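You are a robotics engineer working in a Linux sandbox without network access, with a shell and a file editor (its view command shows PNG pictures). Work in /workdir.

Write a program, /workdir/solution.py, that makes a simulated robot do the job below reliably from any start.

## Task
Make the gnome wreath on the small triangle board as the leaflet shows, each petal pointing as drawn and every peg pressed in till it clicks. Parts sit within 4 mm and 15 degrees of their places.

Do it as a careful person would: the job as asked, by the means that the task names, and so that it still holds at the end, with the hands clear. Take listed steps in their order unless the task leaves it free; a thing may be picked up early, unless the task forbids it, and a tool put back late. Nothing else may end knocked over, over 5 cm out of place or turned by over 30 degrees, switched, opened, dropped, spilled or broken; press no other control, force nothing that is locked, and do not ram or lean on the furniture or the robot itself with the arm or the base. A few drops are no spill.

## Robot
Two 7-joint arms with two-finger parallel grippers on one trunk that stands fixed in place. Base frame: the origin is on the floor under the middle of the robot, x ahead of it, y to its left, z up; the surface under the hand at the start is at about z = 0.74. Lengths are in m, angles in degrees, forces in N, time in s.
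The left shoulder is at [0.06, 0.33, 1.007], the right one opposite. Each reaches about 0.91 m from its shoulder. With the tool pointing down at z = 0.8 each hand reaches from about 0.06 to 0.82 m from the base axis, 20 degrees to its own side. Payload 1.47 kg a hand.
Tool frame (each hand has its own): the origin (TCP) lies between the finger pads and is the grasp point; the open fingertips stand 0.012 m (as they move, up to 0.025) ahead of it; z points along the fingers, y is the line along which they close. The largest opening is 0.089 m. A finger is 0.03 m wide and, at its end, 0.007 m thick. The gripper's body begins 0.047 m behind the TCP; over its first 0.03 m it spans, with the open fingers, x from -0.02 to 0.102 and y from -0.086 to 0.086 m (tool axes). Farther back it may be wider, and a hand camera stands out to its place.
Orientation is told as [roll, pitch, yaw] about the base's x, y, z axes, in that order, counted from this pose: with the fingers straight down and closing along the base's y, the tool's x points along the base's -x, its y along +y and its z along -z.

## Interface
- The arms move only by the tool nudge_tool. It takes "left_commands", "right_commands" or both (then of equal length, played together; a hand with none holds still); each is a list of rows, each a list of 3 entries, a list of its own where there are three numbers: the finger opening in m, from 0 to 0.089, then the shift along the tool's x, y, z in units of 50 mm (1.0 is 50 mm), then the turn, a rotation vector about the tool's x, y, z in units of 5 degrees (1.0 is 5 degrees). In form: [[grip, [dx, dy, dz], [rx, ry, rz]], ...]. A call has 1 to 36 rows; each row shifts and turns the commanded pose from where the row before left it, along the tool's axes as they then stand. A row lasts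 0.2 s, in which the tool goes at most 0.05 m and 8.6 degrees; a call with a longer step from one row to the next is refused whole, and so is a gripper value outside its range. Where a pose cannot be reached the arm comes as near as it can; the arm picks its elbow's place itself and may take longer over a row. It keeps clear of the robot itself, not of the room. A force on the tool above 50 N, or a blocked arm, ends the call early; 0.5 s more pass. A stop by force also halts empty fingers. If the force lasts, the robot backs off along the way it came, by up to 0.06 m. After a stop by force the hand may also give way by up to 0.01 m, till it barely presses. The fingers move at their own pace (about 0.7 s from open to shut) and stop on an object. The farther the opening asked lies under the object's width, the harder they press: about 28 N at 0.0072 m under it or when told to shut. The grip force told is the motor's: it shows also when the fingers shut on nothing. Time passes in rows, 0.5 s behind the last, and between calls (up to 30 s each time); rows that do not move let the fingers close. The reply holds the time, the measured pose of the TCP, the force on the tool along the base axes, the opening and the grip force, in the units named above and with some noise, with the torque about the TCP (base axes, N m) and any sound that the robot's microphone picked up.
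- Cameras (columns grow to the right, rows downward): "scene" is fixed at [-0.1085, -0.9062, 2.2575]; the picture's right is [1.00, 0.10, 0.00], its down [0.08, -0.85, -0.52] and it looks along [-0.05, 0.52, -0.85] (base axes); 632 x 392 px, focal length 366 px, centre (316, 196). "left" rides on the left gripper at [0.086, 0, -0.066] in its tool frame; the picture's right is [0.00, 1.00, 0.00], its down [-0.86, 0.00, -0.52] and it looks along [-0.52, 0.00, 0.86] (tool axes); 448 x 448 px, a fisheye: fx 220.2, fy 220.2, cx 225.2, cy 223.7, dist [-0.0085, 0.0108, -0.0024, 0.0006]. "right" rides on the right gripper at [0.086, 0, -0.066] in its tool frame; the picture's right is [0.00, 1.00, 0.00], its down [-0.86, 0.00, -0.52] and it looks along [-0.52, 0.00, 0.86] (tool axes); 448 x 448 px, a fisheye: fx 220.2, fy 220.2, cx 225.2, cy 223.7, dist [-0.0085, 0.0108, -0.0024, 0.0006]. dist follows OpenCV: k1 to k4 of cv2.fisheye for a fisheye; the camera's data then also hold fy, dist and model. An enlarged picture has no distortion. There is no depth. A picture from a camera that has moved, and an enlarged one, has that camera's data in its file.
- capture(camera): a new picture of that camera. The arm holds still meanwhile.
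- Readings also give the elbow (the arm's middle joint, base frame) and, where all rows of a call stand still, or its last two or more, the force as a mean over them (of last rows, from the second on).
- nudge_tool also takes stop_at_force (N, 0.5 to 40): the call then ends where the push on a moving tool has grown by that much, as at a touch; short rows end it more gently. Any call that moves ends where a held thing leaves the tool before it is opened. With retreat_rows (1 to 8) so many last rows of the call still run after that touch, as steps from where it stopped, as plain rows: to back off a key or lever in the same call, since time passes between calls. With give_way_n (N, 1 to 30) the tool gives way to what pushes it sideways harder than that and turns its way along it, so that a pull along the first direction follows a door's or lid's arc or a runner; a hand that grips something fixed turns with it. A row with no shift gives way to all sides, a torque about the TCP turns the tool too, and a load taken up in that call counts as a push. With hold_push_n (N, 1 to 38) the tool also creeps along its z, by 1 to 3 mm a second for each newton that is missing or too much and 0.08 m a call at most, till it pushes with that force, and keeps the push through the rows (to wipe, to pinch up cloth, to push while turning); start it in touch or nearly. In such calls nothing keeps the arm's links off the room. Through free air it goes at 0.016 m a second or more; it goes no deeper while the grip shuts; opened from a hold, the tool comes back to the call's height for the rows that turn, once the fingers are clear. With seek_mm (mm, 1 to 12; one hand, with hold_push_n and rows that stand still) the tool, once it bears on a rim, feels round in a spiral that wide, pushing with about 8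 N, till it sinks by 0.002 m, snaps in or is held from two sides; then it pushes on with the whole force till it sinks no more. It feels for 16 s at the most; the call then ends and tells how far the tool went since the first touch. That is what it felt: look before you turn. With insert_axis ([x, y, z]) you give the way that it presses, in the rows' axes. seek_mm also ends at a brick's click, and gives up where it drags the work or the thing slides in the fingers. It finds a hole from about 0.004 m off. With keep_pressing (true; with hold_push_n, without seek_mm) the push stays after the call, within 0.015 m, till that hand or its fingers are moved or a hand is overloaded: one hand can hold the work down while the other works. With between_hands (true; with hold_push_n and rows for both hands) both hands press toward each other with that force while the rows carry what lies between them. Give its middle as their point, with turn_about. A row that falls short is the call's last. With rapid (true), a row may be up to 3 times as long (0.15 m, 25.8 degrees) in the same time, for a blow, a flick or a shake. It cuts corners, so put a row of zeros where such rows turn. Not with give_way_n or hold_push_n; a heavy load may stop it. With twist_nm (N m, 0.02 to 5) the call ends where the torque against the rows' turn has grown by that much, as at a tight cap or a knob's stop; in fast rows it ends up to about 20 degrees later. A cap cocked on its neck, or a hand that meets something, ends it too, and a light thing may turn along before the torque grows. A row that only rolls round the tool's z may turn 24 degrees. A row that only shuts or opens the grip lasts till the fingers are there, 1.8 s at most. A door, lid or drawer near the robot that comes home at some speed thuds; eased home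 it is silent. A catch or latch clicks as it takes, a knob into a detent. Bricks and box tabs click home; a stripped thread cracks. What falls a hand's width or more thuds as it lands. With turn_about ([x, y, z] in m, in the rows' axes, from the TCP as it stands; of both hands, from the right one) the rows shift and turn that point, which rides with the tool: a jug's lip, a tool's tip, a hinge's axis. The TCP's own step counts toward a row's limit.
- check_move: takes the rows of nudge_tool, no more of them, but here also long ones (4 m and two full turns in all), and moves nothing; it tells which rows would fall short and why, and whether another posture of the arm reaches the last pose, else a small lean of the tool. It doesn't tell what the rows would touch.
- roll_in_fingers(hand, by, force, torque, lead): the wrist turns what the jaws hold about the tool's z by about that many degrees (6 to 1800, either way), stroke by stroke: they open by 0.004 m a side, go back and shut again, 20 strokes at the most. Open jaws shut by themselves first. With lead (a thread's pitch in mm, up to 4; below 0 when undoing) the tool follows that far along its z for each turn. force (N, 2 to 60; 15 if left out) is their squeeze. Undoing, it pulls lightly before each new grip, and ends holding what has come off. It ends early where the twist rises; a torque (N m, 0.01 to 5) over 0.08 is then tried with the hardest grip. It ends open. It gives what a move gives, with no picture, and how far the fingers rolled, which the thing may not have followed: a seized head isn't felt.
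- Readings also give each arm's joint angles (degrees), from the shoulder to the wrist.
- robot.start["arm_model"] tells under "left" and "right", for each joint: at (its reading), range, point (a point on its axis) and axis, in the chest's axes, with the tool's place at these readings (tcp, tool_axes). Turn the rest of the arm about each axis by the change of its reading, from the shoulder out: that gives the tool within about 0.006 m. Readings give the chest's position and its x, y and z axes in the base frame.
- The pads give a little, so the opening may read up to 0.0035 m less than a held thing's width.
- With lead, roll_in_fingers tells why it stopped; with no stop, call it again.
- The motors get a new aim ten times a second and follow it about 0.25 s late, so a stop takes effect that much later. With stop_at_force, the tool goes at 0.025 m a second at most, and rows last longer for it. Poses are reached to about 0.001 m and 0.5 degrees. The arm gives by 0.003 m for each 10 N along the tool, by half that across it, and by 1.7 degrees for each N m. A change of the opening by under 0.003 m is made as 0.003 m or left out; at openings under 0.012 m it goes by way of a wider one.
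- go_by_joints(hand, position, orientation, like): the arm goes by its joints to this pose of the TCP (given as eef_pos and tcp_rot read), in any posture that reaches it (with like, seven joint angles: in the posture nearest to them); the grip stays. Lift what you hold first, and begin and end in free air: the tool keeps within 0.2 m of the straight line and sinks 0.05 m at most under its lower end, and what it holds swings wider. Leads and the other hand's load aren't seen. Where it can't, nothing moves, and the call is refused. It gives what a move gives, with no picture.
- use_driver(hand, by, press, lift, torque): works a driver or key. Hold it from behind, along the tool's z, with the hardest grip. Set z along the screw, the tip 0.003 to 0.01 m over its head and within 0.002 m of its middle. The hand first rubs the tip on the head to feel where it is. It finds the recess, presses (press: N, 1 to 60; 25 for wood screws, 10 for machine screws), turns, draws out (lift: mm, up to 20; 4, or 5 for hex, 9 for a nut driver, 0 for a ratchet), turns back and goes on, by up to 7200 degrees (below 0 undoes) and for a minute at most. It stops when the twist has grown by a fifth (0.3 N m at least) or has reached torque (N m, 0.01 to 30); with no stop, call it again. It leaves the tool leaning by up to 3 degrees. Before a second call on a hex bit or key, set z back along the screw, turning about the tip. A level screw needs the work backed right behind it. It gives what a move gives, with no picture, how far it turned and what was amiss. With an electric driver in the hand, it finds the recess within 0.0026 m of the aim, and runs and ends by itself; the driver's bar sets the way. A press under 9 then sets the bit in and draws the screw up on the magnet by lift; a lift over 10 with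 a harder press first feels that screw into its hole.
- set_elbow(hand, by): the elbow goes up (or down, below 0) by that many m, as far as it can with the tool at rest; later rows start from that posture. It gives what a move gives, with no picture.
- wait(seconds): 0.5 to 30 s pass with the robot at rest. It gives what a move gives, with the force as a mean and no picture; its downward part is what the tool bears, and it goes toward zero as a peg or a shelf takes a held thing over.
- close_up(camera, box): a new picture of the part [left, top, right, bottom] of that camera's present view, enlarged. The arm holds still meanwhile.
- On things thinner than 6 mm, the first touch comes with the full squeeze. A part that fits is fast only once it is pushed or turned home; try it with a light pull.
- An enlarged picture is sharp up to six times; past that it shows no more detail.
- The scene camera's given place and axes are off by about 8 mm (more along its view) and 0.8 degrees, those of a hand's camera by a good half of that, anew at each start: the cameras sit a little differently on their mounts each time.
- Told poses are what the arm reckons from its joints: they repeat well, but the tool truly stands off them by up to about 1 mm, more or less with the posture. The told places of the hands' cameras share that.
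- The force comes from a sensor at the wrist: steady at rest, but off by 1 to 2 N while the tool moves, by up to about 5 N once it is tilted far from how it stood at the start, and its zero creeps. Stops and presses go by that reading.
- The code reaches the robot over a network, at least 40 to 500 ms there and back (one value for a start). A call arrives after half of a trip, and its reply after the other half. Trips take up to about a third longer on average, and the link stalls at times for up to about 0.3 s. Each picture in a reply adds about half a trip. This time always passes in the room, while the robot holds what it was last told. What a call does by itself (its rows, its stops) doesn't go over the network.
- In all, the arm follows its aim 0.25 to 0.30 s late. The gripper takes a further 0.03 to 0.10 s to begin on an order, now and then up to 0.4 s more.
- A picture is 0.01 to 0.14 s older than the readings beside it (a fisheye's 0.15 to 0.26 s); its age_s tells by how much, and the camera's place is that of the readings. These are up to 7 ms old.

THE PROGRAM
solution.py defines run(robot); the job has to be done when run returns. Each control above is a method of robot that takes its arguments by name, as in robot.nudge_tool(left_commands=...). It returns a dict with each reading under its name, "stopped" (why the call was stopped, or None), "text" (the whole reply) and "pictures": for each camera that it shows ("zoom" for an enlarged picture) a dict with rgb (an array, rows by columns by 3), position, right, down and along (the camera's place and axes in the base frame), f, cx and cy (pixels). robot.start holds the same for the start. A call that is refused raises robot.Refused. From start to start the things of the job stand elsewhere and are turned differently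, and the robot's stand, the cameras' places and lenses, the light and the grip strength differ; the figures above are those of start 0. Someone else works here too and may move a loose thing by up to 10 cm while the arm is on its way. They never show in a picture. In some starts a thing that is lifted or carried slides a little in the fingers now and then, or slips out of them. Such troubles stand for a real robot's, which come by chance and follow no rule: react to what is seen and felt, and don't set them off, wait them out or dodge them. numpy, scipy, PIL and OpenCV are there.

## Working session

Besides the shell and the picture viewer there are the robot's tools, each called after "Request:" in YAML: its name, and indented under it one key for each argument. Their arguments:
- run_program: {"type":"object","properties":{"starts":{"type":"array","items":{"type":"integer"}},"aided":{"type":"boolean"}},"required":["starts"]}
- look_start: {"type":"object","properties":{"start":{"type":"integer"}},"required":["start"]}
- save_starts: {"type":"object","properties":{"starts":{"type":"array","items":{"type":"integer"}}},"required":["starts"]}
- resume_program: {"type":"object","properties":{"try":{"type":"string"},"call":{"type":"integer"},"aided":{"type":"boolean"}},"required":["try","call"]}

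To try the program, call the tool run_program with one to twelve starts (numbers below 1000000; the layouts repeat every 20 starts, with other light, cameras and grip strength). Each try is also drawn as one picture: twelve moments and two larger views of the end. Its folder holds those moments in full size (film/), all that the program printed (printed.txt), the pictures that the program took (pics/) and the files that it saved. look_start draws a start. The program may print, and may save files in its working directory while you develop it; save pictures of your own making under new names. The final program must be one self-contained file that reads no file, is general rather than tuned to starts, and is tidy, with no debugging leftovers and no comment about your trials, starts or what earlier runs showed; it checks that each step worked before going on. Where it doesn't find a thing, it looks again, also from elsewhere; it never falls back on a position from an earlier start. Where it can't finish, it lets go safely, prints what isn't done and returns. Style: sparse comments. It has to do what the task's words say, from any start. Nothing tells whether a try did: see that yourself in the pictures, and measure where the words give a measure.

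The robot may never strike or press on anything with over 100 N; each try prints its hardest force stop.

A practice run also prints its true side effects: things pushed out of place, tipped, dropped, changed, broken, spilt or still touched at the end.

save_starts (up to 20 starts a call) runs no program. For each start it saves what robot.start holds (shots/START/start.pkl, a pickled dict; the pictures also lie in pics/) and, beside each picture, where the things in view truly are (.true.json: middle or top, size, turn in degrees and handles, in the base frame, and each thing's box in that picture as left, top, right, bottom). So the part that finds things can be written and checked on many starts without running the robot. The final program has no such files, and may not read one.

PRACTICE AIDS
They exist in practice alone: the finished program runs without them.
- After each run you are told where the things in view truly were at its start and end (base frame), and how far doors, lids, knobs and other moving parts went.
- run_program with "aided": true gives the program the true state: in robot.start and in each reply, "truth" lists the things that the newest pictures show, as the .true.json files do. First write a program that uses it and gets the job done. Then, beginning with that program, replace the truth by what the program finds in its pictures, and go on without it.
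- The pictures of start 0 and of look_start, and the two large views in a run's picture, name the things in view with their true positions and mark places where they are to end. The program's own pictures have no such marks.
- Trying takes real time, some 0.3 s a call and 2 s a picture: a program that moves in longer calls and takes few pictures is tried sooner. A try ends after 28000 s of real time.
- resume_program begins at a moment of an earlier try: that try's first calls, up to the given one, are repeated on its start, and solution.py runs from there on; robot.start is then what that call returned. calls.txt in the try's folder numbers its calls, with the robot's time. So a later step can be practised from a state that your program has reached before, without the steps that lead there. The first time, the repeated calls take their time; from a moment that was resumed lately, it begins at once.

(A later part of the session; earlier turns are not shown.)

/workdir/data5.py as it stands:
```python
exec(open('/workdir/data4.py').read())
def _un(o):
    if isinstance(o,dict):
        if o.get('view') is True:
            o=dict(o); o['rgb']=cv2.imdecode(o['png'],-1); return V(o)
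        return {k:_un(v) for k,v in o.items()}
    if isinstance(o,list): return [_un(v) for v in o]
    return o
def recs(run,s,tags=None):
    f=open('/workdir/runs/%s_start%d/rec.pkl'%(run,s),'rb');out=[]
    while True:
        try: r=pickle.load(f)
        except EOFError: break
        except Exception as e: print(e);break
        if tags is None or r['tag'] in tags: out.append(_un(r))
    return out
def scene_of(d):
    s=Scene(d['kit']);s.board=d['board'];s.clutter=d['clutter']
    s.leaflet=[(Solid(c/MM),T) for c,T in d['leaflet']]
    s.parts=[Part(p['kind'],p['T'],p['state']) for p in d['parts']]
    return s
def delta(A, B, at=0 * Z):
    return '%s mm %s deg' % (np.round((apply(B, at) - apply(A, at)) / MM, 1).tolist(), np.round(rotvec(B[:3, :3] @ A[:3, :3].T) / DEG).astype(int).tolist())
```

View /workdir/tmp/a.png

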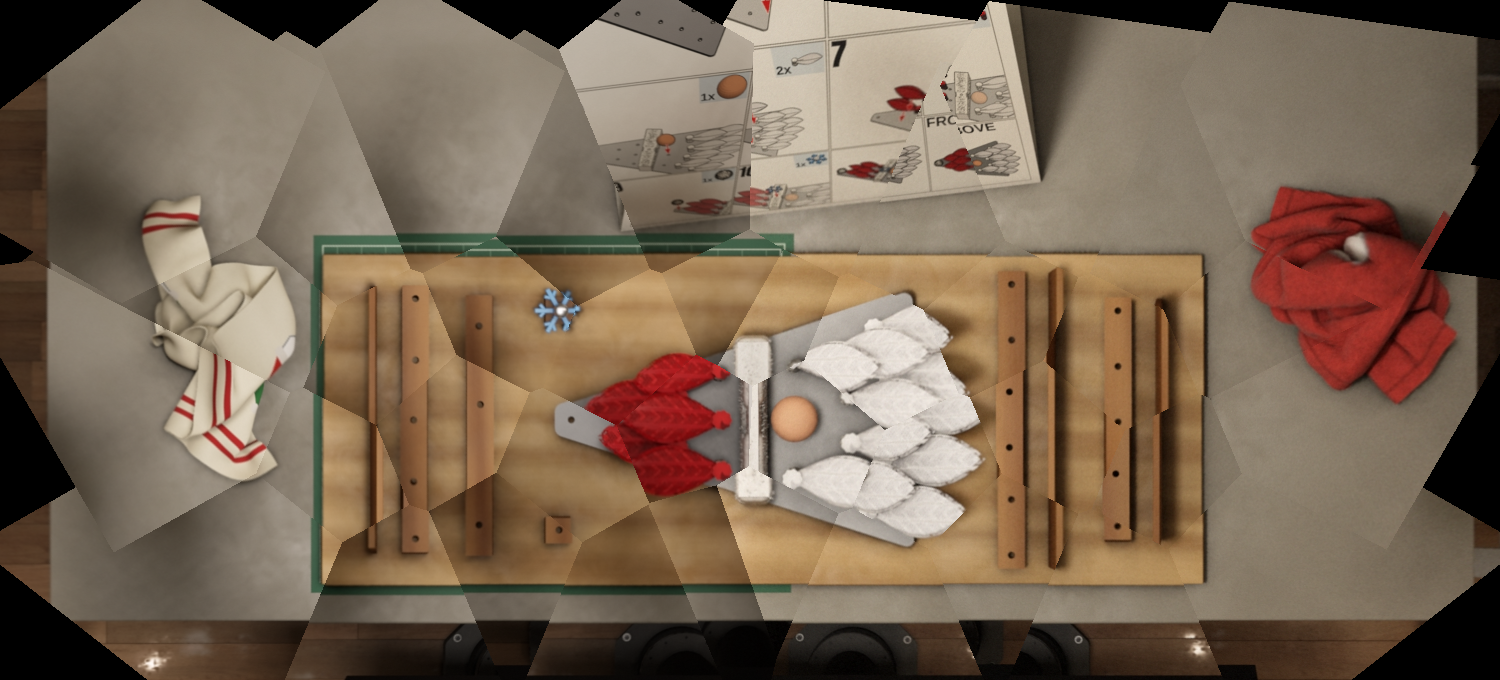

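```bash
cd /workdir; wc -l src/*; cat src/l_job*
```

```text
   107 src/a_core.py
   121 src/b_shapes.py
   281 src/c_arm.py
   110 src/d_camera.py
    31 src/dev_collect.py
    47 src/dev_collect2.py
    16 src/dev_collect3.py
    12 src/dev_drag.py
    41 src/dev_ho.py
    79 src/dev_job.py
    35 src/dev_log.py
     7 src/dev_r68.py
    31 src/dev_resume.py
     3 src/dev_special.py
     3 src/dev_tab.py
    83 src/e_track.py
   120 src/f_models.py
   160 src/g_scan.py
    71 src/h_setup.py
   274 src/i_scene.py
    93 src/j_grasps.py
   234 src/k_plan.py
   468 src/l_job.py
  2427 total


# ---------------------------------------------------------------- the job

# A pinched part slides along the fingers and turns about their closing line; a clasped one turns any way.
PINCHED, CLASPED = (1, 0.02, 1, 0.005, 1, 0.02, 0.5), (1, 0.08, 1, 1, 1, 1, 0.5)
FAST = (0.02, 0.02, 0.02, 0.005, 0.005, 0.005, 0.5)


def fit_in_hand(part, grasp, width, views):
    """The part's pose in the tool's frame, from pictures in that frame. It scores low if the part slid meanwhile."""
    chance, swing = np.random.default_rng(0), 0.012 / part.solid.radius
    share = 1 if part.kind == 'snowflake' else np.clip((width - 2 * MM) / grasp.width, 0.58, 1)

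    def fit_near(T, freedom, count):
        solid = part.solid.squashed(inv(T), share)
        upsets = chance.normal(0, [0.006, 0.006, 0.005, swing / 2, swing, swing], (count, 6)) * freedom[:6]
        starts = [T] + [shift(PINCH) @ twist(upset) @ shift(-PINCH) @ T for upset in upsets]
        fit = best_fit(solid, starts, views, [], freedom=freedom, pivot=PINCH, chance=0.33)
        latest = track(solid, fit.T, views[-1:], [], (2, 1.5), FAST)
        return fit._replace(score=min(fit.score, 2.2 * latest.score))

    fit = fit_near(inv(grasp.G), PINCHED, 50)
    if part.kind in BALLS or fit.score < 0.6:
        changes = [np.eye(4)] if part.from_rack and part.kind not in BALLS else look_alikes(part.kind)
        others = [fit_near(fit.T @ change, CLASPED, 130 // len(changes) if k else 80) for k, change in enumerate(changes)]
        other = max(others, key=lambda other: other.merit)
        if other.merit > fit.merit + (0.5 if part.kind in BALLS else 0.25 * abs(fit.merit)):
            return other
    return fit


class Job:
    def __init__(self, robot):
        self.hands = Hands(robot)
        self.scene = None
        self.doubts, self.searched, self.failures = [], [], []
        self.surveys = 0

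    # ---- moving about

    def travel(self, arm, goal, rest=0):
        """Goes up, across and down to the goal."""
        arm.raise_elbow()
        if arm.is_twisted and not arm.part and goal is not arm.rest:
            self.make_way(arm)
        level = self.scene.headroom(arm, [arm.aim] + arm.path(arm.aim, goal))
        stops = [arm.aim] + [arm.over(T, level) for T in (arm.aim, goal)] + [goal]
        legs = [arm.path(start, end) for start, end in zip(stops, stops[1:]) if not np.allclose(start, end, atol=1e-4)]
        if not (arm.play(sum(legs, []) + [goal] * rest) and arm.is_at(goal, 0.025, 6 * DEG)):
            raise Setback(f"the {arm.side} hand didn't get where it was sent")

    def make_way(self, arm):
        if not arm.is_at(arm.rest, 0.02):
            self.travel(arm, arm.rest)
        arm.park()

    def feel_in(self, arm, goal, last, short=0.0):
        """Goes to the goal, the last stretch by touch, or at least to so far short of it."""
        arm.move(shift(unit(arm.aim[:3, 3] - goal[:3, 3]) * last) @ goal, step=0.025)
        arm.move(goal, step=0.005, stop_at_force=8)
        if not any(arm.is_at(goal @ shift(-back * Z), 4 * MM, 4 * DEG) for back in (0, short)):
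            raise Setback(f'the {arm.side} hand met something on its way in')

    # ---- finding things

    def get_bearings(self):
        board = find_board(self.hands)
        views, boards = [], []
        for arm in self.hands:
            arm.other.park()
            slanted, upright = slanted_views(arm, board[:3, 3]), scan_side(arm, board)
            boards.append(calibrate(arm, slanted + upright, board))
            views += upright
        self.scene = Scene(pose(boards[0][:3, :3], np.mean(boards, axis=0)[:3, 3]))
        self.take_stock(views)

    def take_stock(self, views):
        self.scene.check_holders(views)
        self.doubts = self.scene.search(views, apply(self.scene.kit, [0.07, 0, 0]), np.array([0.29, 0.56]))

    def survey(self):
        views = []
        for arm in self.hands:
            self.make_way(arm.other)
            self.make_way(arm)
            views += scan_side(arm, self.scene.kit)
        self.scene.parts = self.scene.having('placed', 'held')
        self.scene.find_kit(views)
        self.take_stock(views)
        self.doubts += [(kind, apply(self.scene.kit, [x, y, TABLE])) for x in (0.27, -0.1, 0.08)
                        for y in (-0.45, -0.27, -0.09, 0.09, 0.27, 0.45) for kind in self.scene.wanting()]
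        self.searched = []
        self.scene.strictness = max(0.88 ** self.surveys, 0.75)
        self.surveys += 1

    def circle(self, spot, radius):
        arm = self.hands.left if spot[1] > 0 else self.hands.right
        arm = arm.other if arm.part else arm
        self.make_way(arm.other)
        if arm.is_twisted:
            self.make_way(arm)
        arm.opening = FULL_OPEN
        ring = arm.ring(np.r_[spot[:2], self.scene.headroom(arm, arm.ring(spot))])
        self.travel(arm, ring[0])
        views = []
        for tool in ring:
            arm.raise_elbow()
            arm.move(tool, rest=2)
            views.append(arm.look(spot, radius))
        self.scene.follow_board(views)
        self.scene.follow_tray(views, spot)
        return views

    def look_for(self, spot, radius):
        """Searches round the spot for the missing parts."""
        self.searched.append(spot)
        views = self.circle(spot, radius)
        self.doubts = self.scene.search(views, spot, radius * np.ones(2))[:1] + self.doubts

    def follow_doubt(self):
        """Searches the likeliest new spot for a missing part; tells whether there was such a spot."""
        for kind, spot in self.doubts:
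            if kind in self.scene.wanting() and all(np.linalg.norm((spot - old)[:2]) > 0.05 for old in self.searched):
                self.look_for(spot, 0.11)
                return True
        return False

    def examine(self, part):
        """Looks at the part from all round, or for it if it is gone."""
        scene = self.scene
        if part.state != 'dropped':
            views = self.circle(part.middle, part.solid.radius + 0.03)
            fit, sure = scene.refit(part.kind, [part.T], views, part)
            if sure:
                change = inv(part.T) @ fit.T
                if np.linalg.norm(change[:3, 3]) > 5 * MM or angle(change[:3, 2], Z) > 10 * DEG:
                    part.state = 'loose'
                part.T, part.examined = fit.T, True
                return
        if part.state == 'racked' and not self.surveys:
            self.survey()
            return
        known, self.searched = len(scene.parts), []
        scene.parts.remove(part)
        self.look_for(part.middle, 0.14)
        scene.phantoms.append(part.middle)
        if len(scene.parts) < known and part.state == 'dropped':
            self.survey()

    def locate_board(self, arm, place):
        """Finds the board under the hovering hand, from beside the place where the load hides the holes."""
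        hover, found = arm.aim, False
        for aside in (0, 0.06, -0.06):
            if aside:
                arm.move(hover @ shift(aside * Y), rest=2)
            view = arm.look(apply(self.scene.board, place[:3, 3] / 2), 0.16)
            arm.part.T = arm.T @ inv(arm.grasp.G)
            found = found or self.scene.follow_board([view], 0.02)
            if self.scene.sight_holes(view, place):
                found = True
                break
        if not found:
            self.survey()
            raise Setback("the board isn't where it was")
        if aside:
            arm.move(hover)

    # ---- handling parts

    def fetch(self, planner, parts):
        """Takes the next action toward holding one of the parts, or toward making room to grasp it."""
        choice = planner.pick(parts)[1]
        for other in self.scene.having('loose'):
            if choice is None and other not in parts and self.scene.gap_to(other, [(parts[0].kind, parts[0].T)]) < 0.03:
                choice = Planner(self.hands, self.scene, other.kind).pick([other])[1]
        part, arm, grasp, tool = choice or (parts[0], None, None, None)
        if not part.examined:
            self.examine(part)
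        elif grasp is None or (len(part.misses) > 5 and part.state == 'loose'):
            self.push_aside(part)
        else:
            self.pick(part, arm, grasp, inv(part.T) @ tool)

    def pick(self, part, arm, grasp, G):
        self.make_way(arm.other)
        part.misses.append(grasp.G)
        arm.opening = grasp.opening
        self.travel(arm, part.T @ G @ shift(-0.07 * Z), rest=2)
        part.examined = False
        self.last_look(arm, part)
        way, clicks = self.scene.way_out(part)[0], self.hands.clicks
        self.feel_in(arm, part.T @ G, 0.03, 4 * MM)
        self.grip(arm, part, grasp, part.T @ grasp.G)
        for step in (0.025 * way, 0.025 * way):
            part.clicked = self.hands.clicks > clicks
            if part.clicked or not arm.move(shift(step) @ arm.aim, step=0.005, stop_at_force=12):
                part.state, part.T = 'loose', arm.T @ inv(arm.grasp.G)
                part.misses.append(grasp.G)
                self.let_go(arm)
                raise Setback(f'the {part.kind} is caught on something')

    def last_look(self, arm, part):
        view = arm.look(part.middle, part.solid.radius + 0.02)
        fit = track(part.solid, part.T, [view], self.scene.things(part.middle, 0.1, part), freedom=LEVEL)
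        if fit.score < EVIDENCE[part.kind][0] / max(len(part.misses), 1.4) ** 0.5:
            raise Setback(f"the {part.kind} isn't where it was")
        part.T = fit.T

    def grip(self, arm, part, grasp, tool):
        arm.set_opening(0)
        if not max(0.3 * grasp.width - MM, 0.5 * MM) < arm.width < 1.42 * grasp.width:
            arm.set_opening(grasp.opening)
            raise Setback(f"the fingers didn't close on the {part.kind} as meant")
        offset = apply(inv(tool) @ arm.T, PINCH) - PINCH
        arm.part = part
        arm.grasp = grasp._replace(G=grasp.G @ shift(offset * [1, 0, 1]), firm=grasp.firm and arm.width < grasp.width + 4 * MM)
        part.from_rack &= part.state != 'loose'
        part.state, part.examined, part.tamps, part.tries = 'held', False, 0, 0
        part.misses.pop()

    def let_go(self, arm):
        arm.part = None
        arm.set_opening(max(arm.width, arm.grasp.width) + 11 * MM)
        arm.back_off(0.06)

    def push_aside(self, part):
        """Moves a part that can't be grasped a little way with the shut fingers."""
        if part.state == 'racked':
            raise Setback(f'no grasp fits the {part.kind}')
        spot, yaw = Planner(self.hands, self.scene, part.kind).pushing(part)
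        arm, tool = self.fingertips_on(spot, yaw)
        way = PUSH * heading(yaw)
        part.examined, part.misses = False, []
        self.travel(arm, shift(0.06 * Z) @ tool)
        self.feel_in(arm, tool, 0.05)
        arm.move(shift(way) @ arm.aim, step=0.005, stop_at_force=5)
        arm.move(shift(-way / 8) @ arm.aim)
        arm.back_off(0.06)
        part.T = shift((arm.T - tool)[:3, 3] * [1, 1, 0]) @ part.T

    def fingertips_on(self, point, yaw):
        """The free arm and its upright pose that best put the shut fingertips on the point."""
        options = [(arm, pose(tool_rotation(yaw + turn), point + fingertip(0) * Z)) for arm in self.hands for turn in (0, np.pi)]
        arm, tool = min(options, key=lambda option: option[0].strain(option[1]) + np.linalg.norm(option[0].T[:3, 3] - point))
        self.make_way(arm.other)
        arm.opening = 0.0
        return arm, tool

    def set_down(self, arm):
        part = arm.part
        tool = Planner(self.hands, self.scene, part.kind).free_spot(arm)
        self.make_way(arm.other)
        self.travel(arm, shift(Z * 2 * part.solid.radius) @ tool)
        arm.move(tool, step=2.5 * MM, stop_at_force=3)
        part.state, part.T, part.examined = 'loose', arm.T @ inv(arm.grasp.G), False
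        self.let_go(arm)

    def show(self, holder):
        """The other hand's pictures of the held part from three sides, in the holder's frame."""
        looker, solid = holder.other, holder.part.solid
        shown = [pose(tool_rotation(holder.sign * yaw * DEG, -holder.sign * 55 * DEG * X), self.scene.meeting_point)
                 for yaw in (55, 115, 175)]
        shown = [shift(self.scene.headroom(holder, shown) * Z) @ T for T in shown]
        shown = shown[::-1] if holder.q[6] > -60 * DEG else shown
        self.travel(holder, shown[0])
        looker.opening = FULL_OPEN
        self.travel(looker, looker.facing(apply(shown[0], 0.025 * Z), looker.sign * 90 * DEG, 0.17 + solid.radius,
                                          15 * DEG, -looker.sign * 60 * DEG * X), rest=2)
        views = []
        for T in shown:
            if views:
                holder.raise_elbow()
                holder.move(T, rest=2)
            middle = apply(holder.T @ inv(holder.grasp.G), solid.middle)
            views.append(looker.look(middle, solid.radius + 0.025).relative_to(holder.T))
        self.make_way(looker)
        return views

    def inspect(self, holder):
        """Measures how the part sits in the fingers; tells whether it was made out."""
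        part = holder.part
        fit = fit_in_hand(part, holder.grasp, holder.width, self.show(holder))
        part.examined = fit.score > EVIDENCE[part.kind][0]
        if part.examined:
            holder.grasp = holder.grasp._replace(G=inv(fit.T))
        return part.examined

    def hand_over(self, giver, grasp, T):
        taker, part = giver.other, giver.part
        self.travel(giver, T @ giver.grasp.G, rest=1)
        tool = giver.T @ inv(giver.grasp.G) @ grasp.G
        part.misses.append(grasp.G)
        part.examined = False
        taker.opening = grasp.opening
        self.travel(taker, tool @ shift(-0.17 * Z))
        try:
            self.feel_in(taker, tool, 0.04)
            self.grip(taker, part, grasp, tool)
        except Setback:
            taker.back_off(0.17)
            self.make_way(taker)
            raise
        self.let_go(giver)
        giver.back_off(0.1)
        self.make_way(giver)

    def press(self, arm, place, tool):
        """Presses the held part in at its place and lets go of it."""
        scene, part = self.scene, arm.part
        G, clicks = inv(scene.board) @ tool, self.hands.clicks
        part.examined = False
        self.failures.append(arm)
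        self.travel(arm, HOVER @ scene.board @ G, rest=2)
        self.locate_board(arm, place)
        goal, most = scene.board @ G, 38 if arm.grasp.firm else 6

        def is_on_rim():
            return self.hands.clicks == clicks and (arm.T - goal)[2, 3] > 6 * MM

        arm.move(shift(0.03 * Z) @ goal, step=0.025)
        arm.push_home(goal, most)
        if is_on_rim() and (arm.T - goal)[2, 3] < PEG + 5 * MM:
            arm.play([arm.aim] * 3, hold_push_n=10, seek_mm=5, insert_axis=(-goal[2, :3]).tolist())
            if self.hands.clicks == clicks and not is_on_rim():
                arm.push_home(shift((arm.T - goal)[:3, 3] * [1, 1, 0]) @ goal, most)
        if is_on_rim():
            raise Setback(f"the {part.kind} didn't find its hole")
        part.state, part.T = 'loose', shift((arm.T - goal)[:3, 3] * [1, 1, 0]) @ scene.board @ place
        self.let_go(arm)
        if self.hands.clicks > clicks or self.tamp(part):
            scene.settle(part, place)

    def tamp(self, part):
        """Pushes a part that stands in its hole down with the shut fingers; tells whether it clicked."""
        clicks, top = self.hands.clicks, TOPS[part.kind] * MM
        part.examined = False
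        part.tamps += 1
        for x in (0, -0.04, 0.04) if part.kind == 'brim' else (0,):
            if self.hands.clicks == clicks:
                arm, tool = self.fingertips_on(apply(part.T, [x, 0, top]), np.arctan2(part.T[1, 1], part.T[0, 1]))
                G = inv(part.T) @ tool
                self.travel(arm, shift(0.06 * Z) @ tool, rest=2)
                self.last_look(arm, part)
                arm.move(shift(0.025 * Z) @ part.T @ G, step=0.025)
                arm.push_home(part.T @ G)
                arm.back_off(0.05)
        return self.hands.clicks > clicks

    # ---- the order of things

    def in_the_way(self, kind, place, gap=0.012):
        return [part for part in self.scene.having('loose') if self.scene.gap_to(part, [(kind, self.scene.board @ place)]) < gap]

    def carry_on(self, holder, kind, place):
        """Takes the next action with a held part."""
        part = holder.part
        part.tries += 1
        if part.kind == kind and part.tries < 6 and not self.in_the_way(kind, place) and (part.examined or self.inspect(holder)):
            planner = Planner(self.hands, self.scene, kind, place, self.failures)
            cost, tool = planner.seating(holder, holder.grasp)
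            anew = starting_anew(holder.grasp) + 3
            choice = planner.hand_over(holder, min(cost - 2, anew))
            if choice is not None:
                return self.hand_over(holder, *choice)
            if cost < anew:
                return self.press(holder, place, tool)
        return self.set_down(holder)

    def advance(self, kind, place):
        """Takes the next action toward filling this place."""
        scene = self.scene
        for arm in self.hands:
            if arm.part:
                return self.carry_on(arm, kind, place)
        for part in scene.having('dropped'):
            return self.examine(part)
        if len(self.searched) < 4 and self.follow_doubt():
            return None
        for part in scene.having('loose'):
            if part.kind == kind and part.examined and part.tamps < 3 and sits(part, scene.board @ place):
                if self.tamp(part) or (part.clicked and part.tamps > 1):
                    scene.settle(part, place)
                return None
        planner = Planner(self.hands, scene, kind, place, self.failures)
        blocking = self.in_the_way(kind, place, 0.012 if planner.seat_is_free() else 0.04)
        for part in sorted(blocking, key=lambda part: part.kind == kind):
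            return self.fetch(planner if part.kind == kind else Planner(self.hands, scene, part.kind), [part])
        parts = [part for part in scene.having('racked', 'loose') if part.kind == kind]
        return self.fetch(planner, parts) if parts else self.follow_doubt() or self.survey()

    def recover(self):
        """Notes what was dropped or never there, and gets the hands clear of the things."""
        scene = self.scene
        for arm in self.hands:
            if arm.part and arm.width < 0.5 * MM:
                part, arm.part = arm.part, None
                part.state, part.T = 'dropped', shift(np.r_[arm.T[:2, 3], scene.table + 0.02] - part.solid.middle)
        for arm in self.hands:
            if arm.T[2, 3] < scene.table + 0.11:
                arm.move(shift(0.05 * (Z if arm.part else -arm.aim[:3, 2])) @ arm.aim, step=0.01)

    def mend(self):
        """Sees to the parts that were heard to pop out again."""
        scene, hands = self.scene, self.hands

        def missing():
            return len(scene.having('placed')) - hands.caught

        if any(arm.part for arm in hands):
            return
        if missing() > 0:
            views = self.circle(hands.last_pop, 0.13)
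            near = sorted(scene.having('placed'), key=lambda part: np.linalg.norm((part.T[:3, 3] - hands.last_pop)[:2]))[:3]
            for part in near:
                things = scene.things(part.middle, 0.1, part)
                fit = track(part.solid, part.T, views, things)
                stands = sits(part, fit.T) and (part.tamps > 1 or scene.confirms(part.kind, fit, views, things, -0.12))
                if missing() > 0 and not stands:
                    part.state, part.examined, part.tamps = 'loose', False, 0
            for part in near:
                if missing() > 0 and part.state == 'placed':
                    T, part.state = part.T, 'loose'
                    self.tamp(part)
                    part.state, part.T = 'placed', T
        hands.caught = len(scene.having('placed'))

    def fill(self, kind, place):
        self.failures, self.surveys, self.scene.strictness = [], 0, 1.0
        for _ in range(60):
            try:
                self.recover()
                self.mend()
                if self.scene.is_filled(place):
                    return
                self.advance(kind, place)
            except Setback as setback:
                print(f'{setback}; trying again')
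        raise Setback(f'too many tries at a {kind}')

    def build(self):
        self.get_bearings()
        for _ in range(2 * len(PLACES)):
            for kind, places in self.scene.vacancies()[:1]:
                self.fill(kind, min(places, key=lambda place: len(self.in_the_way(kind, place))))

    def wind_up(self):
        """Puts down what is still held and takes the hands out of the way."""
        self.recover()
        for arm in self.hands:
            if arm.part:
                self.set_down(arm)
            self.make_way(arm)


def run(robot):
    job = Job(robot)
    try:
        job.build()
    except Setback as setback:
        print(f'Giving up: {setback}.')
    if job.scene:
        try:
            job.wind_up()
        except Setback as setback:
            print(f'The hands may not be clear: {setback}.')
    left = job.scene.vacancies() if job.scene else STEPS
    print('Not pressed in: ' + ', '.join(f'{len(places)} x {kind}' for kind, places in left) if left else 'The wreath is done.')
```

```bash
cd /workdir; cat src/k_plan*; cat t59.py
```

```text
# ---------------------------------------------------------------- planning
# A cost of one is a small drawback; an infinite cost rules a choice out.

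PASS_COST = 4.0
HOVER = shift(0.08 * Z)
PUSH = 0.04


def cheapest(options, rate, limit=np.inf):
    """The best of some (least cost, option) pairs under the limit, given a slow rating of what else each costs."""
    best = limit, None
    for least, option in sorted(options, key=lambda pair: pair[0]):
        if least >= best[0]:
            break
        extra, choice = rate(option, best[0] - least)
        if least + extra < best[0] - 1e-6:
            best = least + extra, choice
    return best


def sparse(points, middle):
    """All the points close to the middle, and ever fewer farther out."""
    chance = np.random.default_rng(0).random(len(points))
    return points[chance * ((points - middle) ** 2).sum(1) ** 1.5 < 0.055 ** 3]


def crowding(tool, widths, points, least):
    """The cost of how close the hand comes to the points."""
    gap = min(gripper(width).distance(apply(inv(tool), points)).min() for width in widths) / MM
    return np.inf if gap < least else 0.6 * max(4 - gap, 0) + 2 * max(0.5 - gap, 0)


def tilt(tool):
    return angle(tool[:3, 2], -Z)


def clash(kind, given, width, taken):
    """The cost of how close two hands on one part come. Balls are too small for two."""
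    if kind in BALLS or angle(given.G[:3, 2], taken.G[:3, 2]) < 65 * DEG:
        return np.inf
    holding, opened = (sparse(apply(given.G, gripper(w).skin), SOLIDS[kind].middle) for w in (width, given.width + 10 * MM))
    shut = 0.6 * taken.width
    return max(crowding(taken.G, [taken.opening, shut], holding, least=0.5), crowding(taken.G, [shut], opened, least=0))


@lru_cache(maxsize=None)
def usual_clash(kind, first, second):
    given, taken = GRASPS[kind][first], GRASPS[kind][second]
    return min(clash(kind, given, 0.7 * given.width, taken._replace(G=spin @ taken.G)) for spin in spins(kind))


def starting_anew(grasp):
    """The cost of setting the part down and picking it up again."""
    return 13 + tilt(grasp.G) / (45 * DEG)


class Planner:
    """Plans for a part of this kind that is to fill the place, or with no place only to be moved."""

    def __init__(self, hands, scene, kind, place=None, failures=()):
        self.hands, self.scene, self.kind, self.failures = hands, scene, kind, failures
        self.seat = None if place is None else scene.board @ place
        self.onward = lru_cache(maxsize=None)(self.cost_onward)

    @cached_property
    def around_seat(self):
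        return self.surroundings(self.seat[:3, 3])

    def surroundings(self, middle, without=None):
        table = np.mgrid[-0.25:0.25:0.004, -0.25:0.25:0.004, 0:1].reshape(3, -1).T + [*middle[:2], self.scene.table]
        skins = [apply(T, solid.skin) for solid, T in self.scene.things(middle, 0.2, without)]
        return sparse(np.vstack([table] + skins), middle)

    def seating(self, arm, grasp):
        """The cost of pressing the part in from this grasp, and the tool's pose for it."""
        if grasp.passes or tilt(self.seat @ grasp.G) > 62 * DEG:
            return np.inf, None

        def rate(tool, limit):
            sunk = shift(-4 * MM * Z) @ tool if self.kind in BALLS else tool
            cost = crowding(sunk, (grasp.width, grasp.width + 9 * MM), self.around_seat, least=-1)
            if cost < limit:
                cost += max(arm.strain(tool), arm.strain(HOVER @ tool))
            return cost + self.failures.count(arm) ** 2, tool

        return cheapest([((tilt(self.seat @ grasp.G) / (30 * DEG)) ** 2 + 0.5 * (k > 0), self.seat @ spin @ grasp.G)
                         for k, spin in enumerate(spins(self.kind))], rate)

    def cost_onward(self, arm, index, passes=2):
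        """What follows once the arm has this grasp costs so much more than its least count of hand-overs."""
        if self.seat is None:
            return 0
        grasps = GRASPS[self.kind]

        def rate(taken, limit):
            cost = self.onward(arm.other, taken, passes - 1)
            return cost + (usual_clash(self.kind, index, taken) if cost < limit else 0), None

        options = [(PASS_COST * (1 + taken.passes) + taken.cost, k) for k, taken in enumerate(grasps) if taken.passes < passes]
        limit = min(self.seating(arm, grasps[index])[0], starting_anew(grasps[index]))
        return cheapest([] if self.kind in BALLS else options, rate, limit)[0] - PASS_COST * grasps[index].passes

    def seat_is_free(self):
        return any(self.onward(arm, k, 0) < 10 for k, grasp in enumerate(GRASPS[self.kind]) if not grasp.passes for arm in self.hands)

    def rank(self, part, parts):
        """Loose parts go first, above all from the wreath's room, unless racked ones hem them in."""
        if part.state == 'racked':
            return 0
        racked = [(other.kind, other.T) for other in parts if other.state == 'racked']
        if self.scene.gap_to(part, self.scene.wreath()) < 0.02:
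            return -20 - 2 * part.examined
        return (6 if racked and self.scene.gap_to(part, racked) < 0.03 else -14) - 2 * part.examined

    def choices(self, part):
        """All grasps of the part with their least costs; those that failed before cost more."""
        for index, grasp in enumerate(GRASPS[self.kind]):
            for spin in spins(self.kind):
                G = spin @ grasp.G
                doubt = sum(2.5 * np.exp(-np.abs(G - miss).sum()) + 0.5 * (G[:3, 2] @ miss[:3, 2] > 0.9) for miss in part.misses)
                yield grasp.cost + doubt + PASS_COST * grasp.passes, index, grasp._replace(G=G)

    def pick(self, parts):
        """The best part to take, with the arm, the grasp and the tool's pose."""
        options, around = [], {}
        for part in parts:
            rank = self.rank(part, parts)
            for cost, index, grasp in self.choices(part):
                options += [(rank + cost + extra + (tilt(tool) / (35 * DEG)) ** 2, (part, index, grasp, tool))
                            for tool, extra in variants(part, grasp) if tilt(tool) < 62 * DEG
                            and apply(tool, gripper(grasp.opening).corners)[:, 2].min() > self.scene.table - 2 * MM]

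        def rate(option, limit):
            part, index, grasp, tool = option
            if part not in around:
                way, catches = self.scene.way_out(part)
                around[part] = self.surroundings(part.middle, part), 5.0 * catches + 2 * (way[2] < 1)
            points, cost = around[part]
            cost += crowding(tool, (grasp.opening, 0.7 * grasp.width), points, least=-1.5)
            if cost >= limit:
                return cost, None
            hand = gripper(grasp.opening)
            cost += 0.6 * min(hand.distance(apply(inv(tool) @ part.T, part.solid.skin)).min() / MM, 0) ** 2
            cost += min(0.02 * (hand.distance(apply(inv(tool), self.scene.clutter)) < 0).sum(), 3)
            extra, arm = self.best_arm(part, index, tool, limit - cost)
            return cost + extra, (part, arm, grasp, tool)

        return cheapest(options, rate)

    def best_arm(self, part, index, tool, limit):
        def across_body(arm):
            far = max(-arm.sign * part.middle[1], -arm.sign * (tool[1, 3] - 0.2 * tool[1, 2]), 0)
            return far * (5 + 30 * far)

        def rate(arm, limit):
            cost = max(arm.strain(tool), arm.strain(tool @ shift(-0.07 * Z)))
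            return cost + (self.onward(arm, index) if cost < limit else 0), arm

        return cheapest([(across_body(arm), arm) for arm in self.hands], rate, limit)

    def pushing(self, part):
        """Where to lower the shut fingertips beside the part, and the heading in which to push it to more room."""
        scene, chance = self.scene, np.random.default_rng(self.hands.calls)
        things, around = scene.things(part.middle, 0.12, part), self.surroundings(part.middle, part)
        skin = apply(part.T, part.solid.skin)

        def rate(option, limit):
            spot, yaw = option
            tool, way = pose(tool_rotation(yaw), spot + (fingertip(0) - 5 * MM) * Z), PUSH * heading(yaw)
            while gripper(0).distance(apply(inv(tool), skin)).min() < 3 * MM:
                tool = shift(-way / 10) @ tool
            cost = max(crowding(shift(share * way) @ tool, [0], around, least=-np.inf) for share in (0, 0.5, 1))
            cost += max(scene.overlap(part.solid, shift(share * way) @ part.T, things) for share in (0.3, 0.6, 0.9)) / MM
            room = min(solid.distance(apply(inv(T), skin + way)).min() for solid, T in things if solid is not TRAY)
            return cost + 200 * max(0.025 - room, 0), (apply(tool, fingertip(0) * Z), yaw)

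        options = zip(chance.choice(skin, 200), chance.uniform(-np.pi, np.pi, 200))
        return cheapest([(150 * abs(np.cross(heading(yaw), spot - part.middle)[2]) + 80 * spot[2], (spot, yaw))
                         for spot, yaw in options], rate)[1]

    def free_spot(self, arm):
        """A tool pose clear of all things and of the places to be filled; for the small snowflake, on the tray."""
        scene = self.scene
        things = [(BOARD, scene.board)] + scene.leaflet + [(part.solid, part.T) for part in scene.parts if part is not arm.part]
        things += [(SOLIDS[kind], T) for kind, T in scene.wreath()]
        taken = cKDTree(np.vstack([scene.clutter] + [apply(T, solid.skin) for solid, T in things])[:, :2])
        spots = list(product((-0.12, 0.12), (0.07, 0.1, 0.13)))
        if self.kind != 'snowflake':
            spots += [(0.23, y) for y in np.arange(-0.45, 0.46, 0.03)]
        R = tool_rotation(arm.sign * 90 * DEG)
        if self.kind in BALLS:
            lowering = between(-R @ arm.grasp.G[2, :3], -Z)
            R = rot(unit(lowering) * np.clip(np.linalg.norm(lowering) - 55 * DEG, 0, 35 * DEG)) @ R
        tools = [pose(R, apply(scene.kit, [x, y, TABLE]) + 0.025 * Z) for x, y in spots]
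        return cheapest([(100 * max(0.1 - taken.query(tool[:2, 3])[0], 0), tool) for tool in tools],
                        lambda tool, limit: (arm.strain(HOVER @ tool), tool))[1]

    def meeting(self, giver, given, taken):
        """The cost and the part's pose at which both arms hold it with ease."""
        solid, apart = SOLIDS[self.kind], unit(given.G[:3, 2] - taken.G[:3, 2]) * giver.sign
        along = unit(np.cross(apart, np.cross(given.G[:3, 2] + taken.G[:3, 2] + 1e-3 * given.G[:3, 0], apart)))
        level = np.array([np.cross(apart, along), -apart, -along])

        hands = np.vstack([apply(grasp.G @ shift(-back * Z), gripper(grasp.opening).corners)
                           for grasp in (given, taken) for back in (0, 0.17)] + [solid.corners])

        def rate(T, limit):
            rise = self.scene.rise_over(apply(T, hands))
            T = shift(rise * Z) @ T
            cost = 10 * (rise - self.scene.table - 0.14) + giver.strain(T @ given.G)
            for back in (0, 0.15):
                cost += giver.other.strain(T @ taken.G @ shift(-back * Z)) / 2 if cost < limit else 0
            return cost, T

        poses = [pose(rot(Z * yaw * DEG) @ rot(Y * pitch * DEG) @ level, self.scene.meeting_point) @ shift(-solid.middle)
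                 for pitch in range(0, 360, 30) for yaw in (0, -25, 25)]
        return cheapest([(sum((tilt(T @ grasp.G) / (90 * DEG)) ** 4 / 2 for grasp in (given, taken)) + 0.3 * (k % 3 > 0), T)
                         for k, T in enumerate(poses)], rate)

    def hand_over(self, giver, limit):
        """The other arm's best grasp of the part that the giver holds, and the part's pose for it."""
        def rate(option, limit):
            index, grasp = option
            cost = clash(self.kind, giver.grasp, giver.width, grasp)
            if cost < limit:
                cost += self.onward(giver.other, index)
            if cost >= limit:
                return np.inf, None
            strain, T = self.meeting(giver, giver.grasp, grasp)
            return cost + strain, (grasp, T)

        return cheapest([(PASS_COST + cost, (index, grasp)) for cost, index, grasp in self.choices(giver.part)], rate, limit)[1]
exec(open('data5.py').read())
exec(open('src/l_job.py').read())
import sys
R=pickle.load(open('tmp/brims.pkl','rb'))
TR={645:'D',755:'D',810:'D',933:'D',973:'D',1047:'D',1082:'D',1158:'D',1400:'D',1120:'U',1271:'U',1308:'U',1350:'U',1364:'U',1418:'U',1462:'U'}
PEGS=Solid(peg(-40),peg(40));BODY=Solid(SOLIDS['brim'].pieces[0]/MM)
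sel=[r for r in R if r['run']=='034_start61'][:26:1]+[r for r in R if r['run'][:3]!='024' and r['run']!='034_start61'][:12]
out=[]
for r in sel[int(sys.argv[1])::2]:
    r=_un(r);g=Grasp(**r['grasp']);views=r['views'];width=r['width']
    chance, swing = np.random.default_rng(0), 0.012 / SOLIDS['brim'].radius
    share = np.clip((width - 2 * MM) / g.width, 0.58, 1)
    def fit_near(T, freedom, count):
        solid = SOLIDS['brim'].squashed(inv(T), share)
        upsets = chance.normal(0, [0.006, 0.006, 0.005, swing / 2, swing, swing], (count, 6)) * freedom[:6]
        starts = [T] + [shift(PINCH) @ twist(upset) @ shift(-PINCH) @ T for upset in upsets]
        return best_fit(solid, starts, views, [], freedom=freedom, pivot=PINCH, chance=0.33)
    res={}
    for ch in turned(X,range(0,360,90),Z*.0175):
        T=inv(g.G)@ch;z=T[:3,2];name='D' if z[2]<-.7 else 'U' if z[2]>.7 else 'S+' if z[1]>0 else 'S-'
        f=fit_near(T,PINCHED,30)
        pg=track(PEGS.squashed(inv(f.T),share),f.T,views,[(BODY.squashed(inv(f.T),share),f.T)],(3,2,1.5),(1,1,1,.005,.005,.005,.5),chance=.33)
        res[name]='%s%s %.2f/%3.0f p%.2f/%3.0f'%('*' if ch[1,1]>.9 else ' ',name,f.score,f.merit,pg.score,max(pg.merit,-99))
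    print(r['run'][-2:],r['call'],TR.get(r['call'],'S') if r['run'][-2:]=='61' else '?','w%.0f'%(width/MM),*[res.get(k,'') for k in ('D','U','S+','S-')],flush=True)
```

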